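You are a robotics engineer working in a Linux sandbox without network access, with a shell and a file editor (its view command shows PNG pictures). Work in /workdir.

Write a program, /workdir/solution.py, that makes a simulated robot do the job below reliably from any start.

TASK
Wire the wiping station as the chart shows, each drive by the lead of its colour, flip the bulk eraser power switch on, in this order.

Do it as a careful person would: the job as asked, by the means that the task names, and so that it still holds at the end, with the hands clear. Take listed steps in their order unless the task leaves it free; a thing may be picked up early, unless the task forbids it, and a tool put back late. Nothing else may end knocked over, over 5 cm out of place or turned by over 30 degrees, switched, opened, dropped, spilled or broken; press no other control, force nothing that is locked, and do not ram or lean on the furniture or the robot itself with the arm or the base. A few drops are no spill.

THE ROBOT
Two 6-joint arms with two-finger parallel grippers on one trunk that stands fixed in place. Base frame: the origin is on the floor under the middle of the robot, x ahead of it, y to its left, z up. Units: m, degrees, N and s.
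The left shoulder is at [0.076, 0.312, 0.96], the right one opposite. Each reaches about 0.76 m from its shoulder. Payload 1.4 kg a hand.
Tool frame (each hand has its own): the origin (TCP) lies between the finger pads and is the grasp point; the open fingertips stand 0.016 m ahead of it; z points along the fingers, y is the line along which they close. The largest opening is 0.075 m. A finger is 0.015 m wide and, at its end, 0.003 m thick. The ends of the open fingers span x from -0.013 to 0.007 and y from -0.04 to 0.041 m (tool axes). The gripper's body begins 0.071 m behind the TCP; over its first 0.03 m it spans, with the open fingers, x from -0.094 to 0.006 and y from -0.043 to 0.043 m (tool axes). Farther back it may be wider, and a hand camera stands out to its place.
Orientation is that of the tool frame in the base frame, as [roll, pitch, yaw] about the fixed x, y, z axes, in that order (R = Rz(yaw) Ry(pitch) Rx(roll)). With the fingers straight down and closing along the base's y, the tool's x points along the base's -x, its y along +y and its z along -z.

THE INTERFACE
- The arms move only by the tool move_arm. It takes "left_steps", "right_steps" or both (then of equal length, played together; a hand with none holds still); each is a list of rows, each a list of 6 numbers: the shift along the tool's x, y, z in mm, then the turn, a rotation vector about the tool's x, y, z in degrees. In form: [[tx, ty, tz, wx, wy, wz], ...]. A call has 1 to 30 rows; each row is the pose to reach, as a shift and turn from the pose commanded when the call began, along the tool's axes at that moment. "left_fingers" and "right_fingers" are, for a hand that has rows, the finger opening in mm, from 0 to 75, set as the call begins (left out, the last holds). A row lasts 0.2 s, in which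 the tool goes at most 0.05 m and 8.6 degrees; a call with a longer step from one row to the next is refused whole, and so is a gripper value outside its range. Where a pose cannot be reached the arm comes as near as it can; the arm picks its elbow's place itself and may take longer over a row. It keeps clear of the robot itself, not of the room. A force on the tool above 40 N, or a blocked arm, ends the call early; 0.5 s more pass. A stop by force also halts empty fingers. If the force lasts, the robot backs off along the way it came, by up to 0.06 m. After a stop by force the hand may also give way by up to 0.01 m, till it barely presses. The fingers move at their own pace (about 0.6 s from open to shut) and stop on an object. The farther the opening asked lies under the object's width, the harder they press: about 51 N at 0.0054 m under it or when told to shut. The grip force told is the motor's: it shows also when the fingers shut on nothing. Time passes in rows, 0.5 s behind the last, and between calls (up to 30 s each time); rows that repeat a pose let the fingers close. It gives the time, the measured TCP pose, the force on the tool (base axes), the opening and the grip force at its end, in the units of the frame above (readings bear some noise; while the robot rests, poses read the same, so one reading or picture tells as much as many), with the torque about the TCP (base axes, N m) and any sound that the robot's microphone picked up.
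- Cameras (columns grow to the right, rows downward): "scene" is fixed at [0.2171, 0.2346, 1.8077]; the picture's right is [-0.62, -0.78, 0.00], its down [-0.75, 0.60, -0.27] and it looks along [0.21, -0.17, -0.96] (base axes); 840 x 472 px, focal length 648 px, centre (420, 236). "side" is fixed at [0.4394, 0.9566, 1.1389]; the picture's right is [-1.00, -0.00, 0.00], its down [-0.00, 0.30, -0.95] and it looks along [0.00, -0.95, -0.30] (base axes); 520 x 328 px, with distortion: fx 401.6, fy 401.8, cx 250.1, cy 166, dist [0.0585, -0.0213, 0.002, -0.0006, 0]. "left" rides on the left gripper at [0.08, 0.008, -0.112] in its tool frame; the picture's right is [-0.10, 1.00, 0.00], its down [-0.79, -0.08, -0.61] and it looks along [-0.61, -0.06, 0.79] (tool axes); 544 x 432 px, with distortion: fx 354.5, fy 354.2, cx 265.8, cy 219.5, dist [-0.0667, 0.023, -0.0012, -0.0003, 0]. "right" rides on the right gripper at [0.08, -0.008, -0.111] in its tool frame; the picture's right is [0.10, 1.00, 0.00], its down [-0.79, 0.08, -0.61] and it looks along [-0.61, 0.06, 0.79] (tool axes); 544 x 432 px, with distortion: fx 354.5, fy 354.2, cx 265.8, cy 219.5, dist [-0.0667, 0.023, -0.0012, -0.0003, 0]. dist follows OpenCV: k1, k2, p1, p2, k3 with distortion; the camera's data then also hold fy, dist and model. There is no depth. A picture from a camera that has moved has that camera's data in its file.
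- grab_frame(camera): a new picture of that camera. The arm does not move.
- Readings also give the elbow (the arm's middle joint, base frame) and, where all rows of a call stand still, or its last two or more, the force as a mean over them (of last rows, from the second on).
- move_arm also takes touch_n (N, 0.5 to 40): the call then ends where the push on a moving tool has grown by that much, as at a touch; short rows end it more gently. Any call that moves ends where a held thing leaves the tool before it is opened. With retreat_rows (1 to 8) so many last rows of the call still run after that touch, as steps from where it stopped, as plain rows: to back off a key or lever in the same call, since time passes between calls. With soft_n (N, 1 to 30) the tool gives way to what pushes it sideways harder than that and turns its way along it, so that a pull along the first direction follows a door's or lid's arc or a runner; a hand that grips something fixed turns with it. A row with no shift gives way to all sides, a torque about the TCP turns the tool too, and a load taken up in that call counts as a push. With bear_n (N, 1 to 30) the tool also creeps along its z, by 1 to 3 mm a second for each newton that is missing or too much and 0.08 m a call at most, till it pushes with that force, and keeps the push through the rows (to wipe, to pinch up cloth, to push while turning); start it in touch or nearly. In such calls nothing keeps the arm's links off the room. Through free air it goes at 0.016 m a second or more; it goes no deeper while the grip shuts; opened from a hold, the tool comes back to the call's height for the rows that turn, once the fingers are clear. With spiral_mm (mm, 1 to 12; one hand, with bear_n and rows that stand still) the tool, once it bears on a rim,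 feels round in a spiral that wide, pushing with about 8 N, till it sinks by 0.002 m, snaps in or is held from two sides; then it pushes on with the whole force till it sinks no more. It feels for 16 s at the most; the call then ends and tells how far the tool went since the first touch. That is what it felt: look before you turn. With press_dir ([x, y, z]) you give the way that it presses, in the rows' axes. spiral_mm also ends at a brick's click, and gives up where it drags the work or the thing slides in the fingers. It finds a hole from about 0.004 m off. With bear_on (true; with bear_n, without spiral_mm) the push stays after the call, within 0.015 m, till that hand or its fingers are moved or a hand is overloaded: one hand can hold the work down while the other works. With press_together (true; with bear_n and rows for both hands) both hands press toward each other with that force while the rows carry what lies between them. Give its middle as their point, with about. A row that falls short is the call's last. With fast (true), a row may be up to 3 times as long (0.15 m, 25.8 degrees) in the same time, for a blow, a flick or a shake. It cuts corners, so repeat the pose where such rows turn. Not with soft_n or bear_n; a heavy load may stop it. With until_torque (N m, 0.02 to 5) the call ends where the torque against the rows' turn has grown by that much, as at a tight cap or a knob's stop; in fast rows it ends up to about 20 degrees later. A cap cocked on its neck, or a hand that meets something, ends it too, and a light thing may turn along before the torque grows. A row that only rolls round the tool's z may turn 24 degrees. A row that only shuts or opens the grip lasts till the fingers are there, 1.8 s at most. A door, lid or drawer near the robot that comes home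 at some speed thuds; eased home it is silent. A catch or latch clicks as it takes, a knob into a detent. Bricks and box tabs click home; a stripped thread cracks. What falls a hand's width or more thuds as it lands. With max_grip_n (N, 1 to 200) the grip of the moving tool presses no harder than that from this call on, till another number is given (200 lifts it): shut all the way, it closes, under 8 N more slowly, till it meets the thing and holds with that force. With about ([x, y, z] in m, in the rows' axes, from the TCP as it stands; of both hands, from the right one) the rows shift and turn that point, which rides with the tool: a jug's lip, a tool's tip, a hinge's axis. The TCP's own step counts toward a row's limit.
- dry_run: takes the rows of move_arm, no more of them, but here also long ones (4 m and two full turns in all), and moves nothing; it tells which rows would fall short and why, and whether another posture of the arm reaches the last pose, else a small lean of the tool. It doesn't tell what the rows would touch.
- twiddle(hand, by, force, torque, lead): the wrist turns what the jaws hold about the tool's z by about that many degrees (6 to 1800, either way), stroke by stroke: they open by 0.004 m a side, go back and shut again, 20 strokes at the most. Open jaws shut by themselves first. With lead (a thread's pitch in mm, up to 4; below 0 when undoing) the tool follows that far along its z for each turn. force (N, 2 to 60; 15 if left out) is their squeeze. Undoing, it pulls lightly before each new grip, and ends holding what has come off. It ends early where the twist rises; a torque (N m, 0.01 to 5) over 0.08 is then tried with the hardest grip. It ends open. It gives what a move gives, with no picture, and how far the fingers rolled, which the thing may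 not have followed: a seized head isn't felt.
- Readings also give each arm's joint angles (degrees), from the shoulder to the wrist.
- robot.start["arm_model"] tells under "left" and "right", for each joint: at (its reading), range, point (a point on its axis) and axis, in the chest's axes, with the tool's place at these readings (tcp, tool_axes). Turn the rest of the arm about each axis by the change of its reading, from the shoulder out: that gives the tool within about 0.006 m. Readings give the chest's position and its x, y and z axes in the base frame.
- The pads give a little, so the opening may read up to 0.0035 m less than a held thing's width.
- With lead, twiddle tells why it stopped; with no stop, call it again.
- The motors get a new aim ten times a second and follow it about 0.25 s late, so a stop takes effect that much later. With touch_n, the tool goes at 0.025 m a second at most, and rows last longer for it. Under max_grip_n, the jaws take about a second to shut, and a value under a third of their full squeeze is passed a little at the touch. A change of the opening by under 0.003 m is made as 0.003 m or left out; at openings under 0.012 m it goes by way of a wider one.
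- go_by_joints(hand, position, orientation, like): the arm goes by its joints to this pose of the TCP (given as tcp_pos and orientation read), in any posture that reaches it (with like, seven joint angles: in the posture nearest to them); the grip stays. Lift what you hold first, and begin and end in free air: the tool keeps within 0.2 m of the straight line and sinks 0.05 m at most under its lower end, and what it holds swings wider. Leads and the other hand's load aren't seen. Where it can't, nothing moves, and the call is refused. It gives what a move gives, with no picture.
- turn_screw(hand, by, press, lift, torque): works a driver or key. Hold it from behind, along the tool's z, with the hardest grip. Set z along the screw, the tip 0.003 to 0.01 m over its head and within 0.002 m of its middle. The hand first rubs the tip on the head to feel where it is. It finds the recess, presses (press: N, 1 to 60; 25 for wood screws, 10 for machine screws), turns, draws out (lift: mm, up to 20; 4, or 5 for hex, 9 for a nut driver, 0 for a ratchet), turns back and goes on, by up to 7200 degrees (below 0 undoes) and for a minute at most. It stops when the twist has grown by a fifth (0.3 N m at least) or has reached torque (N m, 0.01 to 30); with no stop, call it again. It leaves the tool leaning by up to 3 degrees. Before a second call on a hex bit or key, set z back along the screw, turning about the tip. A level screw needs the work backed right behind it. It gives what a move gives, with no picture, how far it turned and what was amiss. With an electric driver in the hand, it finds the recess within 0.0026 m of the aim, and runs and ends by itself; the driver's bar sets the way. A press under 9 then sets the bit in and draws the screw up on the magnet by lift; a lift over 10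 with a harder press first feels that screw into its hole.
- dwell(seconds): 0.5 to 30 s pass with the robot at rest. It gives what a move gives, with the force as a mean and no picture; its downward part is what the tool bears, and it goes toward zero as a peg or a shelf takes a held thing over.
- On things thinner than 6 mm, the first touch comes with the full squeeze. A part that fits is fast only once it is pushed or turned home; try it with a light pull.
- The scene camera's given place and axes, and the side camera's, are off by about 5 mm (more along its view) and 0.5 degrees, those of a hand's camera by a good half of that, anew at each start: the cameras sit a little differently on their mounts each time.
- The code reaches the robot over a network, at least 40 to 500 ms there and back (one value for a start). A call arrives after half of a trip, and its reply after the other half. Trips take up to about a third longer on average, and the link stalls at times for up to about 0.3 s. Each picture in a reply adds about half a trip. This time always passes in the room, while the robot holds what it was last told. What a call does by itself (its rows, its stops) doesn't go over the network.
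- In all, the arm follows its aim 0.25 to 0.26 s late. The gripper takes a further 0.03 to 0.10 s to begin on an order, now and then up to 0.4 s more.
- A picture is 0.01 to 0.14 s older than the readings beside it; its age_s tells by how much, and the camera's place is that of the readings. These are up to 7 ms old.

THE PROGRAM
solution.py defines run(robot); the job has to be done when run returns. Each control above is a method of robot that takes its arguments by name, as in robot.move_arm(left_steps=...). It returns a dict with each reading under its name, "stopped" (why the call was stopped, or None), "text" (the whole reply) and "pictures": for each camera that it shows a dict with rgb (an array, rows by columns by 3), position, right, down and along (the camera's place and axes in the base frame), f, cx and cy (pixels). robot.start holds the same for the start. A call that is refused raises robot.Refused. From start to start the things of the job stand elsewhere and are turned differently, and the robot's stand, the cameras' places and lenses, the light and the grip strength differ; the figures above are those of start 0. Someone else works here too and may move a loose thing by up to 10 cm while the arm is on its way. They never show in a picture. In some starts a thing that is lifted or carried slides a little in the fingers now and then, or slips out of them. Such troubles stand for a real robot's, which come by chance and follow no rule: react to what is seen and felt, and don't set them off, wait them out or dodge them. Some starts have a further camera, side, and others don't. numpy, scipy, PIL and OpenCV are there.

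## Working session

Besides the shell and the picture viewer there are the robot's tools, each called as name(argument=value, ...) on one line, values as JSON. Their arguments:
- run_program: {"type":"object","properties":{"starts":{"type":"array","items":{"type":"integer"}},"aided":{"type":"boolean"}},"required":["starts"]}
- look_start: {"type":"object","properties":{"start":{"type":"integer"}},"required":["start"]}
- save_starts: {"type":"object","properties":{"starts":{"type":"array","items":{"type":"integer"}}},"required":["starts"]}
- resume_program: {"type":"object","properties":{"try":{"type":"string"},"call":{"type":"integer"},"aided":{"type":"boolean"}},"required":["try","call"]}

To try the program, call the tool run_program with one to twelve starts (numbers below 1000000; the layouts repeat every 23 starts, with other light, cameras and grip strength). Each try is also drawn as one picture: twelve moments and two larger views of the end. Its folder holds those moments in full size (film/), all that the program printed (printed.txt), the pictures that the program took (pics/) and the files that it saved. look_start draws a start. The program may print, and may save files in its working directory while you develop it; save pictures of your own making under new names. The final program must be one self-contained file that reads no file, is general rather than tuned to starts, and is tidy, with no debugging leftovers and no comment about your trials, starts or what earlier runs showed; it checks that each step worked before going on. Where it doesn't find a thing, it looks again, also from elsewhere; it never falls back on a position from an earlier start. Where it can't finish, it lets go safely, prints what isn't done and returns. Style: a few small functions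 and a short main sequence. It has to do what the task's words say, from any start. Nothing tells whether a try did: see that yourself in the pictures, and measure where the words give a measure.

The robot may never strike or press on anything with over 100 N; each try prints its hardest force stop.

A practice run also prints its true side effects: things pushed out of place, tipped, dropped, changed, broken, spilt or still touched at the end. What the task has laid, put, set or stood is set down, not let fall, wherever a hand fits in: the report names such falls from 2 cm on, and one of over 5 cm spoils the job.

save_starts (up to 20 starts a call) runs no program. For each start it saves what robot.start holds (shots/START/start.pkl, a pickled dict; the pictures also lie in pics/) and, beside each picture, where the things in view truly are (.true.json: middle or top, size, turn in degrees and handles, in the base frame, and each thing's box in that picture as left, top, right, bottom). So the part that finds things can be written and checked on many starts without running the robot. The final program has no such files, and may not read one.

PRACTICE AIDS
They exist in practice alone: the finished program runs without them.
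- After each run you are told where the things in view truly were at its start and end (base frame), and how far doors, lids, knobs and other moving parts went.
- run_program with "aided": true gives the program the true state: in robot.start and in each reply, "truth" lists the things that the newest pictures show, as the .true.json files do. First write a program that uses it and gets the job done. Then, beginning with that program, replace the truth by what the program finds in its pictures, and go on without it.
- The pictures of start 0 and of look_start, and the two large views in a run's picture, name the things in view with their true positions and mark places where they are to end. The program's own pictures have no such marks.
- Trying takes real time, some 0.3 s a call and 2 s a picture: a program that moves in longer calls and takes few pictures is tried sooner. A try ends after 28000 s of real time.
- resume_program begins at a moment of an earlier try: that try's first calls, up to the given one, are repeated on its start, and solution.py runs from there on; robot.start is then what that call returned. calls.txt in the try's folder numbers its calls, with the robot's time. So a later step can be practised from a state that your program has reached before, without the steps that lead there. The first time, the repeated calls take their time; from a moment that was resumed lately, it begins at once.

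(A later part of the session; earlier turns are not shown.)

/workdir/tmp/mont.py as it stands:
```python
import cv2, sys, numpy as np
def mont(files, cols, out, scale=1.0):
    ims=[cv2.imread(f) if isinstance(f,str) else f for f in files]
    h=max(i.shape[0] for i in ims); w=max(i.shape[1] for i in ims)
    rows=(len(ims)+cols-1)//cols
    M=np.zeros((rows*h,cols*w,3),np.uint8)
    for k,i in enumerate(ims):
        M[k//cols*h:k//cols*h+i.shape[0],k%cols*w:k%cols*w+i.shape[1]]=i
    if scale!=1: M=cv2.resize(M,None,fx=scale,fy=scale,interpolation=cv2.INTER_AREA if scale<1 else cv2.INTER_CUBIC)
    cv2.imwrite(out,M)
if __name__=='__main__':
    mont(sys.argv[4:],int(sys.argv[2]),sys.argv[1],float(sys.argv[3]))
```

```bash
cd /workdir && cat > tmp/p30.py <<'E'
import re,glob,numpy as np,collections
R=[]
for d in sorted(glob.glob('runs/030_start*')):
    n=int(d.split('start')[1]); cur=None
    for l in open(d+'/log.txt'):
        if l.startswith('VAR'): cur=dict(n=n,v=float(l.split()[1]),w=None,ev=0,post='',lean=None); R.append(cur)
        if not cur: continue
        if l.startswith('plan'):
            m=re.match(r'plan (\w+) (\w+) \[(.*?)\] (\S+) (\S+) \[(.*?)\]',l); cur['side']=m[1][0]; cur['c']=m[2]; cur['p']=m[3].split()[:2]; cur['h'],cur['lean']=map(float,m[6].split()[1:]); cur['way']=m[4][:5]
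        if l.startswith('EVENT'): cur['ev']+=1
        if l.startswith('POST'): cur['post']=l[5:].strip()
        if l.startswith('  pinched'): cur['w']=round(float(l.split()[1])*1000,1); cur['rest']=l.split()[2:]
for v in sorted({r['v'] for r in R}):
    for le in sorted({r['lean'] for r in R if r['lean'] is not None}): print(v,le,[r['w'] for r in R if r['v']==v and r['lean']==le],'ev',sum(r['ev'] for r in R if r['v']==v and r['lean']==le))
for r in R:
    if r['w'] is not None and (r['w']<1.8 or r['n']==15): print(r)
E
python3 tmp/p30.py
```

```text
0.3 0.0 [1.9, 2.1, 1.7, 2.0, None, 2.0] ev 0
0.3 20.0 [1.8, 1.5, 1.3, 1.9] ev 0
0.3 30.0 [1.7, 1.2, 1.5, 1.5, 1.5, 1.3, 0.0, 1.0, 0.0, 0.6, 0.0] ev 0
0.3 40.0 [2.4, 0.0, 0.0, 0.0, 2.4] ev 0
0.8 0.0 [2.2, 2.1, 2.3, 1.7, 2.0, 1.8, 1.9, None] ev 0
0.8 20.0 [0.7, 2.3, None, 2.2] ev 0
0.8 30.0 [1.4, 1.4, 1.2, 1.4, 1.4, 1.1, 0.8, 1.5, 0.9, 1.1, 1.3, 1.3, 2.0, 2.1] ev 0
0.8 40.0 [1.9, 0.0] ev 0
1.3 0.0 [2.1, 2.3, 2.2, 2.2] ev 0
1.3 20.0 [2.1, 0.0] ev 0
1.3 30.0 [1.2, 0.7, 0.9, 1.5, 0.8, 1.0, 1.1, 1.3, 1.3, 0.0, 1.3, 1.6, 0.0, 2.4] ev 0
1.3 40.0 [0.0, 1.6, 1.1, 2.2] ev 0
{'n': 15, 'v': 0.3, 'w': 1.7, 'ev': 0, 'post': '0.0017 52.0', 'lean': 30.0, 'side': 'r', 'c': 'blue', 'p': ['0.5998', '-0.246'], 'h': -61.1, 'way': '0.084', 'rest': ['51.8', '041_rpinch']}
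{'n': 15, 'v': 0.8, 'w': 1.4, 'ev': 0, 'post': '0.0014 52.0', 'lean': 30.0, 'side': 'r', 'c': 'blue', 'p': ['0.5892', '-0.2499'], 'h': -66.0, 'way': '0.080', 'rest': ['52.6', '057_rpinch']}
{'n': 15, 'v': 1.3, 'w': 0.0, 'ev': 0, 'post': '0.0 38.9', 'lean': 40.0, 'side': 'r', 'c': 'blue', 'p': ['0.5852', '-0.2494'], 'h': -66.9, 'way': '0.080', 'rest': ['36.5', '073_rpinch']}
{'n': 15, 'v': 0.3, 'w': 1.9, 'ev': 0, 'post': '0.0019 51.9', 'lean': 0.0, 'side': 'r', 'c': 'white', 'p': ['0.397', '-0.272'], 'h': -101.5, 'way': '0.084', 'rest': ['51.8', '089_rpinch']}
{'n': 15, 'v': 0.8, 'w': 1.4, 'ev': 0, 'post': '0.0017 51.8', 'lean': 30.0, 'side': 'r', 'c': 'blue', 'p': ['0.4755', '-0.3407'], 'h': -71.3, 'way': 'None', 'rest': ['52.4', '105_rpinch']}
{'n': 15, 'v': 1.3, 'w': 1.2, 'ev': 0, 'post': '0.0014 52.6', 'lean': 30.0, 'side': 'r', 'c': 'blue', 'p': ['0.4735', '-0.3377'], 'h': -71.1, 'way': 'None', 'rest': ['52.3', '121_rpinch']}
{'n': 15, 'v': 0.3, 'w': 2.4, 'ev': 0, 'post': '0.0024 52.1', 'lean': 40.0, 'side': 'r', 'c': 'blue', 'p': ['0.4652', '-0.333'], 'h': -75.8, 'way': 'None', 'rest': ['52.3', '137_rpinch']}
{'n': 15, 'v': 0.8, 'w': 2.2, 'ev': 0, 'post': '0.0024 51.9', 'lean': 0.0, 'side': 'r', 'c': 'white', 'p': ['0.403', '-0.274'], 'h': -101.2, 'way': '0.082', 'rest': ['51.5', '153_rpinch']}
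{'n': 16, 'v': 0.8, 'w': 1.2, 'ev': 0, 'post': '0.0014 57.9', 'lean': 30.0, 'side': 'l', 'c': 'red', 'p': ['0.616', '0.3629'], 'h': 63.5, 'way': '0.084', 'rest': ['57.6', '037_lpinch']}
{'n': 16, 'v': 1.3, 'w': 0.7, 'ev': 0, 'post': '0.0012 58.1', 'lean': 30.0, 'side': 'l', 'c': 'red', 'p': ['0.61', '0.3679'], 'h': 64.2, 'way': '0.078', 'rest': ['58.1', '053_lpinch']}
{'n': 16, 'v': 1.3, 'w': 0.9, 'ev': 0, 'post': '0.0012 58.0', 'lean': 30.0, 'side': 'l', 'c': 'red', 'p': ['0.6006', '0.3801'], 'h': 58.4, 'way': '0.084', 'rest': ['57.9', '101_lpinch']}
{'n': 16, 'v': 0.3, 'w': 1.2, 'ev': 0, 'post': '0.0014 58.2', 'lean': 30.0, 'side': 'l', 'c': 'red', 'p': ['0.6007', '0.3781'], 'h': 59.8, 'way': '0.080', 'rest': ['58.0', '117_lpinch']}
{'n': 16, 'v': 0.8, 'w': 0.7, 'ev': 0, 'post': '0.0009 57.9', 'lean': 20.0, 'side': 'l', 'c': 'red', 'p': ['0.5992', '0.3745'], 'h': 63.0, 'way': '0.070', 'rest': ['56.9', '133_lpinch']}
{'n': 22, 'v': 1.3, 'w': 1.5, 'ev': 0, 'post': '0.0015 49.5', 'lean': 30.0, 'side': 'l', 'c': 'red', 'p': ['0.6369', '0.3487'], 'h': 47.5, 'way': '0.080', 'rest': ['49.6', '053_lpinch']}
{'n': 22, 'v': 0.3, 'w': 1.5, 'ev': 0, 'post': '0.0015 50.1', 'lean': 20.0, 'side': 'l', 'c': 'red', 'p': ['0.6193', '0.3396'], 'h': 13.8, 'way': '0.060', 'rest': ['49.7', '069_lpinch']}
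{'n': 22, 'v': 1.3, 'w': 0.8, 'ev': 0, 'post': '0.0011 50.1', 'lean': 30.0, 'side': 'l', 'c': 'red', 'p': ['0.6206', '0.363'], 'h': 41.1, 'way': '0.078', 'rest': ['49.8', '101_lpinch']}
{'n': 22, 'v': 0.3, 'w': 1.5, 'ev': 0, 'post': '0.0015 49.9', 'lean': 30.0, 'side': 'l', 'c': 'red', 'p': ['0.6248', '0.3708'], 'h': 45.0, 'way': '0.080', 'rest': ['49.8', '117_lpinch']}
{'n': 3, 'v': 0.3, 'w': 1.5, 'ev': 0, 'post': '0.0016 51.1', 'lean': 30.0, 'side': 'r', 'c': 'blue', 'p': ['0.6248', '-0.2398'], 'h': -44.7, 'way': '0.080', 'rest': ['51.3', '037_rpinch']}
{'n': 3, 'v': 0.8, 'w': 1.4, 'ev': 0, 'post': '0.0015 50.8', 'lean': 30.0, 'side': 'r', 'c': 'blue', 'p': ['0.61', '-0.2406'], 'h': -48.5, 'way': '0.080', 'rest': ['50.7', '053_rpinch']}
{'n': 3, 'v': 1.3, 'w': 1.6, 'ev': 0, 'post': '0.0016 50.7', 'lean': 40.0, 'side': 'r', 'c': 'blue', 'p': ['0.6061', '-0.2407'], 'h': -47.5, 'way': '0.080', 'rest': ['50.7', '069_rpinch']}
{'n': 3, 'v': 0.8, 'w': 1.4, 'ev': 0, 'post': '0.0015 50.8', 'lean': 30.0, 'side': 'r', 'c': 'blue', 'p': ['0.6107', '-0.2459'], 'h': -42.6, 'way': '0.080', 'rest': ['50.7', '101_rpinch']}
{'n': 3, 'v': 1.3, 'w': 1.0, 'ev': 0, 'post': '0.0013 51.0', 'lean': 30.0, 'side': 'r', 'c': 'blue', 'p': ['0.6095', '-0.2511'], 'h': -40.1, 'way': '0.080', 'rest': ['51.6', '117_rpinch']}
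{'n': 3, 'v': 0.3, 'w': 0.0, 'ev': 0, 'post': '0.0 40.6', 'lean': 40.0, 'side': 'r', 'c': 'blue', 'p': ['0.6044', '-0.2535'], 'h': -39.1, 'way': '0.080', 'rest': ['40.7', '133_rpinch']}
{'n': 48, 'v': 0.3, 'w': 1.5, 'ev': 0, 'post': '0.0017 58.1', 'lean': 30.0, 'side': 'l', 'c': 'red', 'p': ['0.6475', '0.3331'], 'h': 40.4, 'way': '0.052', 'rest': ['57.9', '037_lpinch']}
{'n': 48, 'v': 0.8, 'w': 1.1, 'ev': 0, 'post': '0.0013 58.1', 'lean': 30.0, 'side': 'l', 'c': 'red', 'p': ['0.6513', '0.3523'], 'h': 36.3, 'way': '0.080', 'rest': ['57.9', '053_lpinch']}
{'n': 48, 'v': 0.3, 'w': 1.7, 'ev': 0, 'post': '0.0017 57.9', 'lean': 0.0, 'side': 'l', 'c': 'yellow', 'p': ['0.339', '0.242'], 'h': -64.0, 'way': 'None', 'rest': ['58.4', '085_lpinch']}
{'n': 48, 'v': 0.8, 'w': 0.8, 'ev': 0, 'post': '0.0009 58.1', 'lean': 30.0, 'side': 'l', 'c': 'red', 'p': ['0.6333', '0.3664'], 'h': 34.6, 'way': '0.078', 'rest': ['56.3', '101_lpinch']}
{'n': 48, 'v': 1.3, 'w': 1.1, 'ev': 0, 'post': '0.0011 57.8', 'lean': 30.0, 'side': 'l', 'c': 'red', 'p': ['0.6333', '0.3733'], 'h': 36.2, 'way': '0.080', 'rest': ['57.6', '117_lpinch']}
{'n': 48, 'v': 0.3, 'w': 1.3, 'ev': 0, 'post': '0.0017 58.0', 'lean': 20.0, 'side': 'l', 'c': 'red', 'p': ['0.6173', '0.3668'], 'h': 6.8, 'way': '0.052', 'rest': ['58.0', '133_lpinch']}
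{'n': 48, 'v': 0.8, 'w': 1.7, 'ev': 0, 'post': '0.0019 58.3', 'lean': 0.0, 'side': 'l', 'c': 'yellow', 'p': ['0.34', '0.252'], 'h': -63.8, 'way': 'None', 'rest': ['58.4', '149_lpinch']}
{'n': 49, 'v': 0.8, 'w': 1.5, 'ev': 0, 'post': '0.0015 51.4', 'lean': 30.0, 'side': 'r', 'c': 'blue', 'p': ['0.6248', '-0.2388'], 'h': -44.5, 'way': '0.080', 'rest': ['51.1', '037_rpinch']}
{'n': 49, 'v': 1.3, 'w': 1.3, 'ev': 0, 'post': '0.0013 51.0', 'lean': 30.0, 'side': 'r', 'c': 'blue', 'p': ['0.6089', '-0.2367'], 'h': -47.5, 'way': '0.078', 'rest': ['51.2', '053_rpinch']}
{'n': 49, 'v': 0.3, 'w': 0.0, 'ev': 0, 'post': '0.0 41.0', 'lean': 40.0, 'side': 'r', 'c': 'blue', 'p': ['0.6037', '-0.2421'], 'h': -43.1, 'way': '0.080', 'rest': ['40.6', '069_rpinch']}
{'n': 49, 'v': 1.3, 'w': 1.3, 'ev': 0, 'post': '0.0015 50.7', 'lean': 30.0, 'side': 'r', 'c': 'blue', 'p': ['0.6006', '-0.243'], 'h': -41.4, 'way': '0.080', 'rest': ['51.4', '102_rpinch']}
{'n': 49, 'v': 0.3, 'w': 1.3, 'ev': 0, 'post': '0.0015 51.1', 'lean': 30.0, 'side': 'r', 'c': 'blue', 'p': ['0.6017', '-0.2439'], 'h': -43.4, 'way': '0.080', 'rest': ['50.1', '118_rpinch']}
{'n': 49, 'v': 0.8, 'w': 0.0, 'ev': 0, 'post': '0.0005 51.4', 'lean': 40.0, 'side': 'r', 'c': 'blue', 'p': ['0.6019', '-0.2419'], 'h': -44.7, 'way': '0.078', 'rest': ['50.8', '134_rpinch']}
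{'n': 51, 'v': 0.3, 'w': 0.0, 'ev': 0, 'post': '0.0 46.8', 'lean': 30.0, 'side': 'l', 'c': 'red', 'p': ['0.5992', '0.3795'], 'h': 80.0, 'way': '0.090', 'rest': ['47.2', '037_lpinch']}
{'n': 51, 'v': 0.8, 'w': 0.9, 'ev': 0, 'post': '0.0011 59.9', 'lean': 30.0, 'side': 'l', 'c': 'red', 'p': ['0.5895', '0.3705'], 'h': 84.0, 'way': '0.080', 'rest': ['59.7', '053_lpinch']}
{'n': 51, 'v': 1.3, 'w': 1.1, 'ev': 0, 'post': '0.0013 60.1', 'lean': 40.0, 'side': 'l', 'c': 'red', 'p': ['0.5788', '0.3719'], 'h': 80.0, 'way': '0.084', 'rest': ['60.0', '069_lpinch']}
{'n': 51, 'v': 0.8, 'w': 1.1, 'ev': 0, 'post': '0.0011 59.5', 'lean': 30.0, 'side': 'l', 'c': 'red', 'p': ['0.5782', '0.3695'], 'h': 79.3, 'way': '0.078', 'rest': ['60.3', '101_lpinch']}
{'n': 51, 'v': 1.3, 'w': 0.0, 'ev': 0, 'post': '0.0009 60.2', 'lean': 30.0, 'side': 'l', 'c': 'red', 'p': ['0.5738', '0.3756'], 'h': 74.5, 'way': '0.078', 'rest': ['48.6', '117_lpinch']}
{'n': 51, 'v': 0.3, 'w': 0.0, 'ev': 0, 'post': '0.0007 60.2', 'lean': 40.0, 'side': 'l', 'c': 'red', 'p': ['0.5798', '0.3739'], 'h': 80.1, 'way': '0.080', 'rest': ['46.8', '133_lpinch']}
{'n': 52, 'v': 0.8, 'w': 1.3, 'ev': 0, 'post': '0.0013 56.3', 'lean': 30.0, 'side': 'l', 'c': 'red', 'p': ['0.6177', '0.3501'], 'h': 60.0, 'way': '0.094', 'rest': ['56.0', '037_lpinch']}
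{'n': 52, 'v': 1.3, 'w': 1.3, 'ev': 0, 'post': '0.0013 56.0', 'lean': 30.0, 'side': 'l', 'c': 'red', 'p': ['0.6081', '0.3549'], 'h': 65.0, 'way': '0.086', 'rest': ['55.8', '053_lpinch']}
{'n': 52, 'v': 1.3, 'w': 1.6, 'ev': 0, 'post': '0.0016 56.0', 'lean': 30.0, 'side': 'l', 'c': 'red', 'p': ['0.5907', '0.3551'], 'h': 59.5, 'way': '0.080', 'rest': ['55.7', '102_lpinch']}
{'n': 52, 'v': 0.3, 'w': 1.0, 'ev': 0, 'post': '0.0013 56.0', 'lean': 30.0, 'side': 'l', 'c': 'red', 'p': ['0.5879', '0.349'], 'h': 63.1, 'way': '0.076', 'rest': ['55.8', '118_lpinch']}
{'n': 56, 'v': 1.3, 'w': 0.0, 'ev': 0, 'post': '0.0 39.6', 'lean': 30.0, 'side': 'r', 'c': 'blue', 'p': ['0.5934', '-0.2588'], 'h': -69.4, 'way': '0.086', 'rest': ['39.8', '037_rpinch']}
{'n': 56, 'v': 0.3, 'w': 0.0, 'ev': 0, 'post': '0.0 37.5', 'lean': 30.0, 'side': 'r', 'c': 'blue', 'p': ['0.5972', '-0.2519'], 'h': -66.0, 'way': '0.080', 'rest': ['38.0', '053_rpinch']}
{'n': 56, 'v': 0.3, 'w': 0.6, 'ev': 0, 'post': '0.001 53.2', 'lean': 30.0, 'side': 'r', 'c': 'blue', 'p': ['0.582', '-0.3196'], 'h': -76.7, 'way': 'None', 'rest': ['53.5', '101_rpinch']}
{'n': 56, 'v': 0.8, 'w': 1.3, 'ev': 0, 'post': '0.0013 53.4', 'lean': 30.0, 'side': 'r', 'c': 'blue', 'p': ['0.5789', '-0.3216'], 'h': -76.1, 'way': 'None', 'rest': ['52.7', '117_rpinch']}
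{'n': 56, 'v': 1.3, 'w': 0.0, 'ev': 0, 'post': '0.0 41.5', 'lean': 20.0, 'side': 'r', 'c': 'blue', 'p': ['0.5744', '-0.2294'], 'h': -71.3, 'way': '0.050', 'rest': ['40.8', '139_rpinch']}
{'n': 57, 'v': 0.3, 'w': 0.0, 'ev': 0, 'post': '0.0008 51.9', 'lean': 30.0, 'side': 'l', 'c': 'red', 'p': ['0.6445', '0.3291'], 'h': 40.3, 'way': '0.078', 'rest': ['40.2', '037_lpinch']}
```

```bash
cd /workdir && grep -n "def pinch(" -A42 runs/030_start15/solution.py | head -60; ls runs/030_start15 | head -80; cat tmp/show.py; sed -n 1,200p runs/030_start15/log.txt | cut -c1-200
```

```text
851:def pinch(arms, side, station, plan, misses):
852-    """Takes a lead by its cable and lifts it a little; False if the fingers have none, or two. Misses make it less choosy."""
853-    thickest, astray = 0.0031 + 0.0002 * min(misses, 8), 0.025 + 0.005 * min(misses, 4)
854-    opening, trim = float(np.clip(2000 * plan.room - 18, 14, 36)), np.zeros(3)
855-    way_out = [drawn_back(side, station.clear_of_leads(side, up(plan.pose, dz))) for dz in (0.05, 0.11)]
856-    arms.move(side, *way_out[::-1], drawn_back(side, up(plan.pose, 0.05)), fingers=75)
857-    view = arms.look(side)
858-    T = aim_pinch(view, plan, astray)
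859-    for attempt in range(3):
860-        if T is None:
861-            break
862-        arms.move(side, frame(trim) @ up(T, 0.02), fingers=opening, settle=plan.room < 0.02)
863-        height, now = touch_table(arms, side, frame(trim) @ T), arms.pose(side)
864-        T = aim_pinch(view, plan._replace(pose=up(T, height - at(T, FINGERTIP)[2])), astray)
865-        if T is None:
866-            break
867-        off = at(inv(now), T[:3, 3])
868-        print("  touch", round(height, 4), "off", off, opening)  #D
869-        if abs(off[1]) * 1000 > max(opening / 2 - 7, 3) and attempt < 2:
870-            trim += now[:3, 1] * off[1] * [0.8, 0.8, 0]
871-            arms.move(side, up(now, 0.02))
872-            continue
873-        if not arms.play({side: [joints(side, up(arms.aimed(side), -0.004))] * 3}, {side: NIP}):
874-            arms.grip(side, NIP)
875-        arms.move(side, drawn_back(side, up(now, 0.055)), speed=0.15)
876-        arms.wait(1); arms.look(side); print("  pinched", arms.width(side), arms.state[side+'_grip_force'], arms.robot.tag)  #D
877-        if False:
878-            arms.move(side, *way_out, speed=0.2)
879-            arms.holds[side] = "cable"
880-            return True
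881-        arms.move(side, up(now, 0.01))
882-        arms.grip(side, opening)
883-        break
884-    arms.move(side, drawn_back(side, up(plan.pose, 0.05)), *way_out)
885-    return False
886-
887-
888-def lay_down(arms, side, station, fast=False):
889-    """Lays what a hand may still hold on the table: at its side, or before the hub if it is fast in a drive."""
890-    print("LAY DOWN", side)  #D
891-    arms.holds.pop(side, None)
892-    s, z = SIGN[side], min(arms.aimed(side)[2, 3], 1.08)
893-    x, far, near = (station.rack[0, 3] - 0.2, 0, 0) if fast else (0.43, 0.33 * s, 0.24 * s)
c029_cal.pkl
calls.txt
film
film.png
log.txt
p005_lfindA.pkl
p007_lfindB.pkl
p009_lfindA.pkl
p011_lfindB.pkl
p013_lsights.pkl
p015_lsights.pkl
p017_lsurveyA.pkl
p019_lsurveyB.pkl
p022_rfindA.pkl
p024_rfindB.pkl
p026_rsights.pkl
p028_rsights.pkl
p031_rpinch_testA.pkl
p033_rpinch_testB.pkl
p035_rpinch.pkl
p041_rpinch.pkl
p047_rpinch_testA.pkl
p049_rpinch_testB.pkl
p051_rpinch.pkl
p057_rpinch.pkl
p063_rpinch_testA.pkl
p065_rpinch_testB.pkl
p067_rpinch.pkl
p073_rpinch.pkl
p079_rpinch_testA.pkl
p081_rpinch_testB.pkl
p083_rpinch.pkl
p089_rpinch.pkl
p095_rpinch_testA.pkl
p097_rpinch_testB.pkl
p099_rpinch.pkl
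p105_rpinch.pkl
p111_rpinch_testA.pkl
p113_rpinch_testB.pkl
p115_rpinch.pkl
p121_rpinch.pkl
p127_rpinch_testA.pkl
p129_rpinch_testB.pkl
p131_rpinch.pkl
p137_rpinch.pkl
p143_rpinch_testA.pkl
p145_rpinch_testB.pkl
p147_rpinch.pkl
p153_rpinch.pkl
pics
printed.txt
rec.pkl
solution.py
import sys,pickle,cv2,glob,numpy as np
sys.path.insert(0,'/workdir/tmp')
from mont import mont
def img(f,flip=True):
    r=pickle.load(open(f,'rb')); k,p=list(r['pictures'].items())[0]; im=(p['rgb'] if p['rgb'].ndim==3 else cv2.imdecode(p['rgb'],1))[...,::-1]
    if flip and k in('left','right'): im=im[::-1,::-1]
    im=im.copy()
    if k=='scene': im=cv2.resize(im,(544,306),interpolation=cv2.INTER_AREA)
    cv2.putText(im,f.replace('runs/','').replace('.pkl',''),(3,14),0,.5,(0,0,0),3); cv2.putText(im,f.replace('runs/','').replace('.pkl',''),(3,14),0,.5,(0,255,255),1)
    return im
if __name__=='__main__':
    mont([img(f) for f in sys.argv[3:]],int(sys.argv[1]),'/workdir/tmp/a.png',float(sys.argv[2]))
  #1 go_b t=0.9 (3s) l:[0.2467, 0.4773, 1.0281] w=0.0749 F=[0.5, -0.1, 0.1] __init__  
  #2 go_b t=1.8 (4s) r:[0.263, -0.0709, 1.0031] w=0.0749 F=[-0.1, -0.7, 1.6] __init__  
  #3 move t=3.4 (8s) l:[0.2949, 0.3537, 1.0421] w=0.0749 F=[0.3, 1.2, 3.2] r:[0.2951, -0.3483, 1.0439] w=0.0749 F=[0.9, 0.5, 2.9] leave_start  
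  #4 move t=5.6 (13s) l:[0.3646, 0.0415, 0.9611] w=0.0 F=[-3.9, 4.2, -2.2] find  
  #6 move t=7.1 (18s) l:[0.3649, 0.0415, 0.9613] w=0.0749 F=[-3.6, 2.9, -1.1] find  
survey left [0.5627 0.0708 0.8453] [-0.716  -1.3811 16.3037] ['red', 'yellow', 'green', 'blue', 'white', 'orange'] 0.3460168698704317 [-0.1154  0.0088 -0.0755] [-0.5988 -1.4338  6.881 ] 5
  #8 move t=8.8 (24s) l:[0.3518, 0.0788, 0.9711] w=0.0 F=[2.3, -2.6, 1.1] find  
  #10 move t=10.2 (28s) l:[0.3511, 0.0796, 0.9687] w=0.0749 F=[3.2, -3.7, 2.0] find  
survey left [0.5548 0.064  0.8331] [-3.0058  1.8043 -0.5216] ['red', 'yellow', 'green', 'blue', 'white', 'orange'] 1.0443114780677767 [-0.0971 -0.0166 -0.0755] [-2.9112  1.9626  5.4958] 6
  #12 move t=12.5 (34s) l:[0.3357, 0.1159, 0.9672] w=0.0749 F=[2.4, -3.0, 1.6] sights  
  sight [0.5535 0.0519 0.8398] [-3.0138  2.2812 -2.9745] 1.1709440006941216
  #14 move t=15.0 (43s) l:[0.457, 0.0638, 0.8915] w=0.0749 F=[-2.8, 3.4, 0.4] sights  
  sight [0.5634 0.0627 0.84  ] [-3.7994  0.4822 -1.3531] 0.9357732849001515
  #16 move t=16.9 (49s) l:[0.4298, 0.0482, 1.0713] w=0.0 F=[-2.4, 1.6, -2.4] survey  
  #18 move t=18.3 (54s) l:[0.4288, 0.0484, 1.071] w=0.0749 F=[0.8, -1.4, 0.9] survey  
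  #20 move t=20.4 (62s) l:[0.3022, 0.3524, 1.0444] w=0.0749 F=[1.8, 0.1, 2.3] survey  
  #21 move t=23.1 (67s) r:[0.3688, 0.0388, 0.9616] w=0.0 F=[-3.7, -5.8, -2.1] find  
  #23 move t=24.5 (71s) r:[0.3686, 0.0381, 0.9618] w=0.0749 F=[-2.6, -2.1, -1.1] find  
survey right [0.564  0.0695 0.849 ] [-2.1731 -1.5401  1.2995] ['red', 'yellow', 'green', 'blue', 'white', 'orange'] 0.9065980562262365 [-0.0974 -0.0161 -0.0755] [-2.2536 -1.4235  7.4596] 6
  #25 move t=26.9 (78s) r:[0.3374, -0.0538, 0.965] w=0.0749 F=[3.8, 3.5, 1.4] sights  
  sight [0.5684 0.0711 0.8539] [-2.2391 -3.3375  0.0475] 1.0116275669171482
  #27 move t=29.6 (87s) r:[0.4713, 0.0741, 0.9157] w=0.0749 F=[-3.7, -10.5, -2.0] sights  
  sight [0.5603 0.066  0.8545] [-3.2869 -1.2553 -0.7747] 0.8908523225550327
  #29 move t=32.4 (95s) r:[0.3045, -0.3544, 1.0454] w=0.0749 F=[0.0, 1.2, 1.6] survey  
CALIBRATED {'left': array([-0.724 ,  0.1411, -0.1277,  0.1282,  2.9568, -2.0608]), 'right': array([-0.7291,  0.3173,  0.2671, -0.1216,  1.9739, -3.4928])} [0.5624 0.0672 0.843 ] [ 0.      0.     -2.25
CHECK cal 29 32.4
  #30 move t=35.3 (101s) r:[0.493, -0.3092, 0.9397] w=0.0 F=[-6.5, -1.4, -2.4] hooked  
  #32 move t=36.7 (106s) r:[0.4932, -0.3096, 0.9399] w=0.0749 F=[-6.2, -0.8, -1.0] hooked  
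VAR 0.3
plan right blue [ 0.5998 -0.246   0.7548] 0.08400000000000005 0.04 [  4.6 -61.1  30. ]
  #34 move t=41.3 (117s) r:[0.5997, -0.2414, 0.8145] w=0.0749 F=[-7.7, -1.2, 0.1] hooked  
  #36 move t=42.4 (122s) r:[0.5992, -0.2393, 0.7955] w=0.0358 F=[0.5, 0.1, 0.8] hooked  
  #37 move t=44.6 (127s) r:[0.5954, -0.2404, 0.7578] w=0.0358 F=[2.4, 1.3, 9.0] hooked  
  touch 0.7353 off [-0.0059  0.004   0.0066] 36.0
  #38 move t=45.9 (133s) r:[0.5958, -0.2399, 0.7574] w=0.0017 F=[-3.6, -0.7, 9.0] hooked  
POST 0.0017 52.0
  #39 move t=47.7 (143s) r:[0.5866, -0.2416, 0.7961] w=0.0017 F=[0.0, -0.6, -1.1] hooked  
  #40 dwel t=49.2 (152s) pinch  
  pinched 0.0017 51.8 041_rpinch
  #42 move t=50.2 (159s) r:[0.5956, -0.2399, 0.7827] w=0.0017 F=[-4.1, -0.8, 1.5] hooked  
  #43 move t=51.2 (163s) r:[0.5983, -0.2393, 0.7793] w=0.0355 F=[-1.8, -0.3, 1.1] hooked  
  #44 move t=52.5 (166s) r:[0.5974, -0.3015, 0.8578] w=0.0355 F=[0.6, -0.3, -0.4] hooked  
  #45 move t=54.7 (171s) r:[0.4559, -0.3124, 0.9255] w=0.0355 F=[7.8, 0.1, 0.2] hooked  
  #46 move t=57.5 (178s) r:[0.494, -0.3101, 0.9278] w=0.0 F=[7.1, 0.8, 0.3] hooked  
  #48 move t=58.9 (182s) r:[0.4942, -0.3101, 0.9276] w=0.0749 F=[7.0, 1.8, 1.8] hooked  
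VAR 0.8
plan right blue [ 0.5892 -0.2499  0.7548] 0.08000000000000004 0.04 [  3.5 -66.   30. ]
  #50 move t=63.4 (194s) r:[0.586, -0.2452, 0.8128] w=0.0749 F=[-8.7, -0.4, -0.6] hooked  
  #52 move t=65.0 (199s) r:[0.592, -0.2424, 0.7836] w=0.036 F=[0.6, 0.8, 1.0] hooked  
  #53 move t=67.3 (205s) r:[0.5892, -0.2424, 0.7578] w=0.0358 F=[5.2, 1.2, 9.4] hooked  
  touch 0.7353 off [-0.004   0.0032  0.0056] 36.0
  #54 move t=68.6 (211s) r:[0.5898, -0.2418, 0.7575] w=0.0014 F=[-4.5, -0.5, 8.3] hooked  
POST 0.0014 52.0
  #55 move t=70.3 (222s) r:[0.5806, -0.2437, 0.7985] w=0.0014 F=[-0.3, 0.0, -3.0] hooked  
  #56 dwel t=71.9 (230s) pinch  
  pinched 0.0014 52.6 057_rpinch
  #58 move t=72.9 (237s) r:[0.5883, -0.2424, 0.7802] w=0.0014 F=[-3.8, -1.1, 1.0] hooked  
  #59 move t=73.9 (241s) r:[0.5914, -0.2417, 0.7773] w=0.0365 F=[-0.9, 0.0, 1.3] hooked  
  #60 move t=75.1 (244s) r:[0.591, -0.3086, 0.8562] w=0.0365 F=[-0.1, -1.9, -0.2] hooked  
  #61 move t=77.1 (250s) r:[0.4558, -0.3124, 0.926] w=0.0365 F=[7.0, 0.7, 1.4] hooked  
  #62 move t=80.0 (256s) r:[0.4933, -0.3097, 0.9269] w=0.0 F=[5.6, -0.5, 0.1] hooked  
  #64 move t=81.5 (261s) r:[0.4942, -0.3103, 0.9269] w=0.0744 F=[7.0, 0.6, 0.5] hooked  
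VAR 1.3
plan right blue [ 0.5852 -0.2494  0.7538] 0.08000000000000004 0.04 [  3.6 -66.9  40. ]
  #66 move t=86.5 (274s) r:[0.5866, -0.2404, 0.8138] w=0.0744 F=[-8.1, -1.0, 0.1] hooked  
  #68 move t=88.1 (279s) r:[0.5893, -0.2406, 0.79] w=0.0355 F=[1.0, -0.1, 1.2] hooked  
  #69 move t=90.3 (285s) r:[0.5837, -0.2413, 0.758] w=0.0355 F=[-6.0, -0.7, 8.0] hooked  
  touch 0.7353 off [-0.0036  0.0015  0.008 ] 36.0
  #70 move t=91.7 (291s) r:[0.584, -0.2399, 0.758] w=0.0 F=[-3.4, -0.3, 9.9] hooked  
POST 0.0 38.9
  #71 move t=93.3 (301s) r:[0.5813, -0.2408, 0.7955] w=0.0 F=[-0.2, 0.8, -2.1] hooked  
  #72 dwel t=94.9 (310s) pinch  
  pinched 0.0 36.5 073_rpinch
  #74 move t=95.9 (318s) r:[0.5835, -0.2392, 0.78] w=0.0 F=[-0.2, 0.3, 1.9] hooked  
  #75 move t=96.9 (325s) r:[0.5881, -0.2378, 0.7785] w=0.036 F=[1.1, 0.8, 2.1] hooked  
  #76 move t=98.2 (334s) r:[0.5867, -0.3124, 0.8559] w=0.036 F=[-1.8, -1.0, -2.2] hooked  
  #77 move t=100.2 (346s) r:[0.4579, -0.314, 0.9263] w=0.036 F=[6.5, 0.5, 1.5] hooked  
  #78 move t=103.1 (362s) r:[0.4932, -0.3099, 0.9259] w=0.0 F=[5.8, 1.0, 0.5] hooked  
  #80 move t=104.5 (372s) r:[0.4932, -0.3105, 0.9257] w=0.0749 F=[2.2, 0.4, -0.9] hooked  
VAR 0.3
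plan right white [ 0.397 -0.272  0.755] 0.08400000000000005 0.04 [   2.1 -101.5    0. ]
  #82 move t=109.5 (389s) r:[0.3882, -0.2726, 0.8099] w=0.0749 F=[0.1, 0.4, 1.6] hooked  
  #84 move t=111.1 (394s) r:[0.4017, -0.2737, 0.7809] w=0.036 F=[0.1, -0.2, 2.3] hooked  
  #85 move t=113.3 (399s) r:[0.3951, -0.274, 0.7524] w=0.036 F=[0.9, -0.1, 9.3] hooked  
  touch 0.7351 off [0.0012 0.0049 0.    ] 36.0
  #86 move t=114.6 (405s) r:[0.3959, -0.2743, 0.7519] w=0.0019 F=[0.0, -0.7, 11.2] hooked  
POST 0.0019 51.9
  #87 move t=116.0 (414s) r:[0.3931, -0.2736, 0.799] w=0.0019 F=[0.3, 0.4, -2.2] hooked  
  #88 dwel t=117.6 (423s) pinch  
  pinched 0.0019 51.8 089_rpinch
  #90 move t=118.6 (430s) r:[0.3937, -0.274, 0.7675] w=0.0019 F=[0.0, 0.6, 0.4] hooked  
  #91 move t=119.6 (434s) r:[0.399, -0.274, 0.7662] w=0.036 F=[1.4, -0.5, 1.9] hooked  
  #92 move t=120.6 (437s) r:[0.4087, -0.2731, 0.8646] w=0.036 F=[-0.1, 0.8, -0.6] hooked  
  #93 move t=123.2 (443s) r:[0.4504, -0.3155, 0.9353] w=0.036 F=[-7.8, -0.1, -2.3] hooked  
  #94 move t=126.1 (449s) r:[0.494, -0.3102, 0.9423] w=0.0 F=[-1.6, -0.8, 0.8] hooked  
  #96 move t=127.4 (453s) r:[0.4941, -0.3102, 0.9423] w=0.0749 F=[-1.4, -0.6, 1.5] hooked  
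VAR 0.8
plan right blue [ 0.4755 -0.3407  0.7548] None 0.04 [ 10.9 -71.3  30. ]
  #98 move t=131.9 (465s) r:[0.4702, -0.3362, 0.816] w=0.0749 F=[0.7, 1.2, 0.7] hooked  
  #100 move t=133.5 (470s) r:[0.4788, -0.3361, 0.7841] w=0.036 F=[0.2, 2.5, 0.9] hooked  
  #101 move t=135.7 (476s) r:[0.4745, -0.3358, 0.7571] w=0.036 F=[-0.5, 0.8, 9.0] hooked  
  touch 0.7355 off [-0.0042  0.0024  0.0057] 36.0
  #102 move t=137.0 (481s) r:[0.4742, -0.3357, 0.7568] w=0.0017 F=[-2.2, 1.4, 11.1] hooked  
POST 0.0017 51.8
  #103 move t=138.4 (490s) r:[0.4724, -0.3352, 0.8017] w=0.0014 F=[0.3, 0.4, -2.7] hooked  
  #104 dwel t=140.0 (499s) pinch  
  pinched 0.0014 52.4 105_rpinch
  #106 move t=141.0 (506s) r:[0.4734, -0.3356, 0.773] w=0.0014 F=[0.3, 0.5, 0.5] hooked  
  #107 move t=142.0 (512s) r:[0.4769, -0.3356, 0.7716] w=0.0365 F=[0.6, 0.3, 0.9] hooked  
  #108 move t=143.0 (514s) r:[0.4859, -0.3377, 0.8695] w=0.0365 F=[0.5, -0.3, 0.1] hooked  
  #109 move t=145.0 (519s) r:[0.4534, -0.3132, 0.9369] w=0.0365 F=[-7.5, 1.5, -0.9] hooked  
  #110 move t=147.8 (525s) r:[0.4946, -0.3104, 0.9426] w=0.0 F=[-0.4, -0.5, 2.1] hooked  
  #112 move t=149.2 (529s) r:[0.4945, -0.3106, 0.9413] w=0.0749 F=[-0.7, -1.1, 0.7] hooked  
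VAR 1.3
plan right blue [ 0.4735 -0.3377  0.7548] None 0.025 [ 10.9 -71.1  30. ]
  #114 move t=153.8 (541s) r:[0.4682, -0.3331, 0.8156] w=0.0749 F=[0.2, 0.2, -0.1] hooked  
  #116 move t=155.3 (546s) r:[0.4771, -0.3331, 0.7863] w=0.0324 F=[0.4, 0.5, 1.8] hooked  
  #117 move t=157.6 (551s) r:[0.4703, -0.333, 0.7572] w=0.0324 F=[-0.6, 1.0, 8.6] hooked  
  touch 0.7356 off [-0.0044  0.0031  0.0059] 32.438859930623266
  #118 move t=158.9 (557s) r:[0.4711, -0.3325, 0.7568] w=0.0014 F=[-3.5, -0.1, 10.5] hooked  
POST 0.0014 52.6
  #119 move t=160.5 (566s) r:[0.4671, -0.3325, 0.8019] w=0.0012 F=[0.6, -0.5, -2.2] hooked  
  #120 dwel t=162.1 (575s) pinch  
  pinched 0.0012 52.3 121_rpinch
  #122 move t=163.1 (581s) r:[0.4666, -0.3315, 0.7725] w=0.0012 F=[0.1, 0.5, 1.1] hooked  
  #123 move t=164.1 (588s) r:[0.4714, -0.3319, 0.7711] w=0.0324 F=[1.3, 0.2, 0.9] hooked  
  #124 move t=165.1 (590s) r:[0.4829, -0.3331, 0.8708] w=0.0324 F=[0.4, 0.4, 1.0] hooked  
  #125 move t=167.1 (595s) r:[0.4515, -0.3125, 0.9371] w=0.0324 F=[-7.2, -0.6, -2.5] hooked  
  #126 move t=169.9 (602s) r:[0.4941, -0.3106, 0.9435] w=0.0 F=[0.5, -0.1, 2.2] hooked  
  #128 move t=171.3 (607s) r:[0.4942, -0.3107, 0.943] w=0.0749 F=[-2.9, -1.0, 0.2] hooked  
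VAR 0.3
plan right blue [ 0.4652 -0.333   0.7538] None 0.02 [ 11.  -75.8  40. ]
  #130 move t=176.0 (619s) r:[0.459, -0.3285, 0.8127] w=0.0749 F=[0.0, -0.1, 1.2] hooked  
  #132 move t=177.0 (623s) r:[0.4661, -0.3283, 0.7842] w=0.0218 F=[-0.3, 0.9, 1.6] hooked  
  #133 move t=179.2 (630s) r:[0.4659, -0.3268, 0.7576] w=0.0218 F=[-0.9, 1.4, 10.6] hooked  
  touch 0.7358 off [-0.0019  0.0025  0.0066] 22.043191672369773
  #134 move t=180.7 (637s) r:[0.466, -0.3264, 0.7574] w=0.0024 F=[-3.4, -0.2, 12.0] hooked  
POST 0.0024 52.1
  #135 move t=182.1 (645s) r:[0.4634, -0.3268, 0.802] w=0.0024 F=[-0.9, 0.7, -3.7] hooked  
  #136 dwel t=183.7 (654s) pinch  
  pinched 0.0024 52.3 137_rpinch
  #138 move t=184.7 (661s) r:[0.4653, -0.3263, 0.7743] w=0.0024 F=[0.6, 0.5, 0.7] hooked  
  #139 move t=185.7 (667s) r:[0.469, -0.3253, 0.7733] w=0.0223 F=[1.4, -0.1, 0.6] hooked  
  #140 move t=186.7 (671s) r:[0.4744, -0.3283, 0.8671] w=0.0223 F=[-0.6, 0.0, 0.4] hooked  
  #141 move t=189.1 (676s) r:[0.453, -0.3132, 0.9377] w=0.0223 F=[-3.7, -0.1, -0.8] hooked  
  #142 move t=191.9 (683s) r:[0.4944, -0.3096, 0.9415] w=0.0 F=[1.3, -0.3, 2.0] hooked  
  #144 move t=193.3 (687s) r:[0.4941, -0.3098, 0.9406] w=0.0744 F=[-1.3, -1.0, 0.4] hooked  
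VAR 0.8
plan right white [ 0.403 -0.274  0.755] 0.08200000000000005 0.04 [   7.1 -101.2    0. ]
  #146 move t=198.4 (700s) r:[0.3943, -0.2743, 0.8097] w=0.0744 F=[0.3, 0.4, 0.4] hooked  
  #148 move t=199.9 (706s) r:[0.4044, -0.2745, 0.7805] w=0.0362 F=[0.6, -0.4, 1.2] hooked  
  #149 move t=202.1 (711s) r:[0.3991, -0.276, 0.7522] w=0.0362 F=[0.2, 1.1, 8.5] hooked  
  touch 0.7348 off [0.0015 0.0055 0.    ] 36.0
  #150 move t=203.5 (718s) r:[0.3997, -0.277, 0.7521] w=0.0024 F=[-2.2, 0.0, 11.4] hooked  
POST 0.0024 51.9
  #151 move t=204.9 (726s) r:[0.3968, -0.2753, 0.7992] w=0.0022 F=[-0.4, -1.3, -2.6] hooked  
  #152 dwel t=206.5 (734s) pinch  
  pinched 0.0022 51.5 153_rpinch
  #154 move t=207.5 (740s) r:[0.3961, -0.275, 0.7662] w=0.0022 F=[0.3, -0.1, 0.5] hooked  
  #155 move t=208.5 (744s) r:[0.402, -0.2754, 0.7658] w=0.0362 F=[-0.5, -0.3, 0.3] hooked  
  #156 move t=209.5 (747s) r:[0.4155, -0.2765, 0.8698] w=0.0362 F=[-1.2, 0.6, 0.6] hooked  
  #157 move t=212.2 (753s) r:[0.4516, -0.3147, 0.936] w=0.0362 F=[-6.9, -0.5, -1.6] hooked  
CAPPED
```

```bash
cd /workdir && d=runs/030_start15; python3 tmp/show.py 3 0.9 $d/p057* $d/p065* $d/p067* $d/p073* $d/p079* $d/p081*
```

```text
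(no output)
```

View /workdir/tmp/a.png

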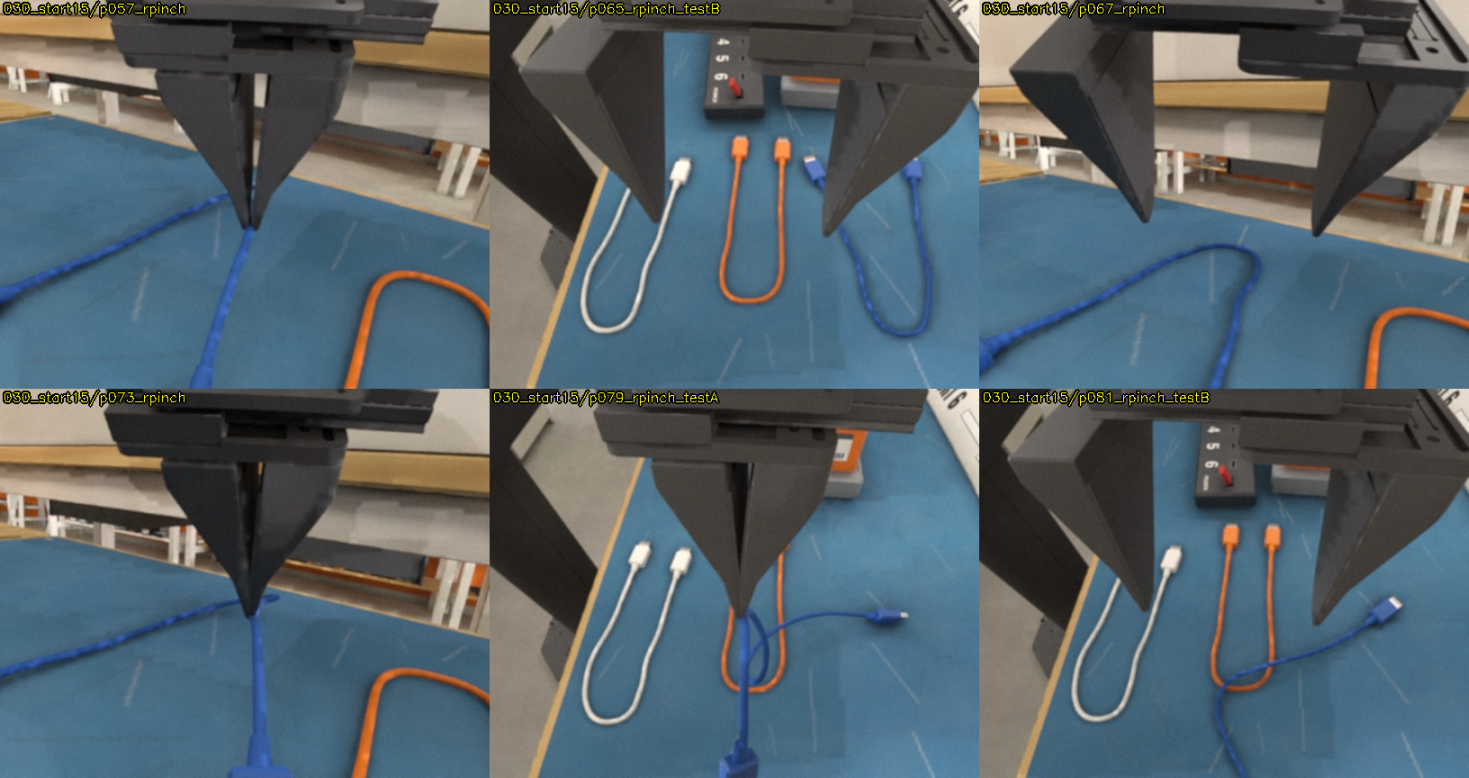

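```bash
cd /workdir && r=runs/030_start; python3 tmp/show.py 4 0.7 ${r}3/p133* ${r}49/p069* ${r}49/p134* ${r}51/p037* ${r}51/p117* ${r}51/p133* ${r}56/p037* ${r}56/p053* ${r}56/p139* ${r}57/p037* ${r}56/p101* ${r}16/p133*
```

```text
(no output)
```

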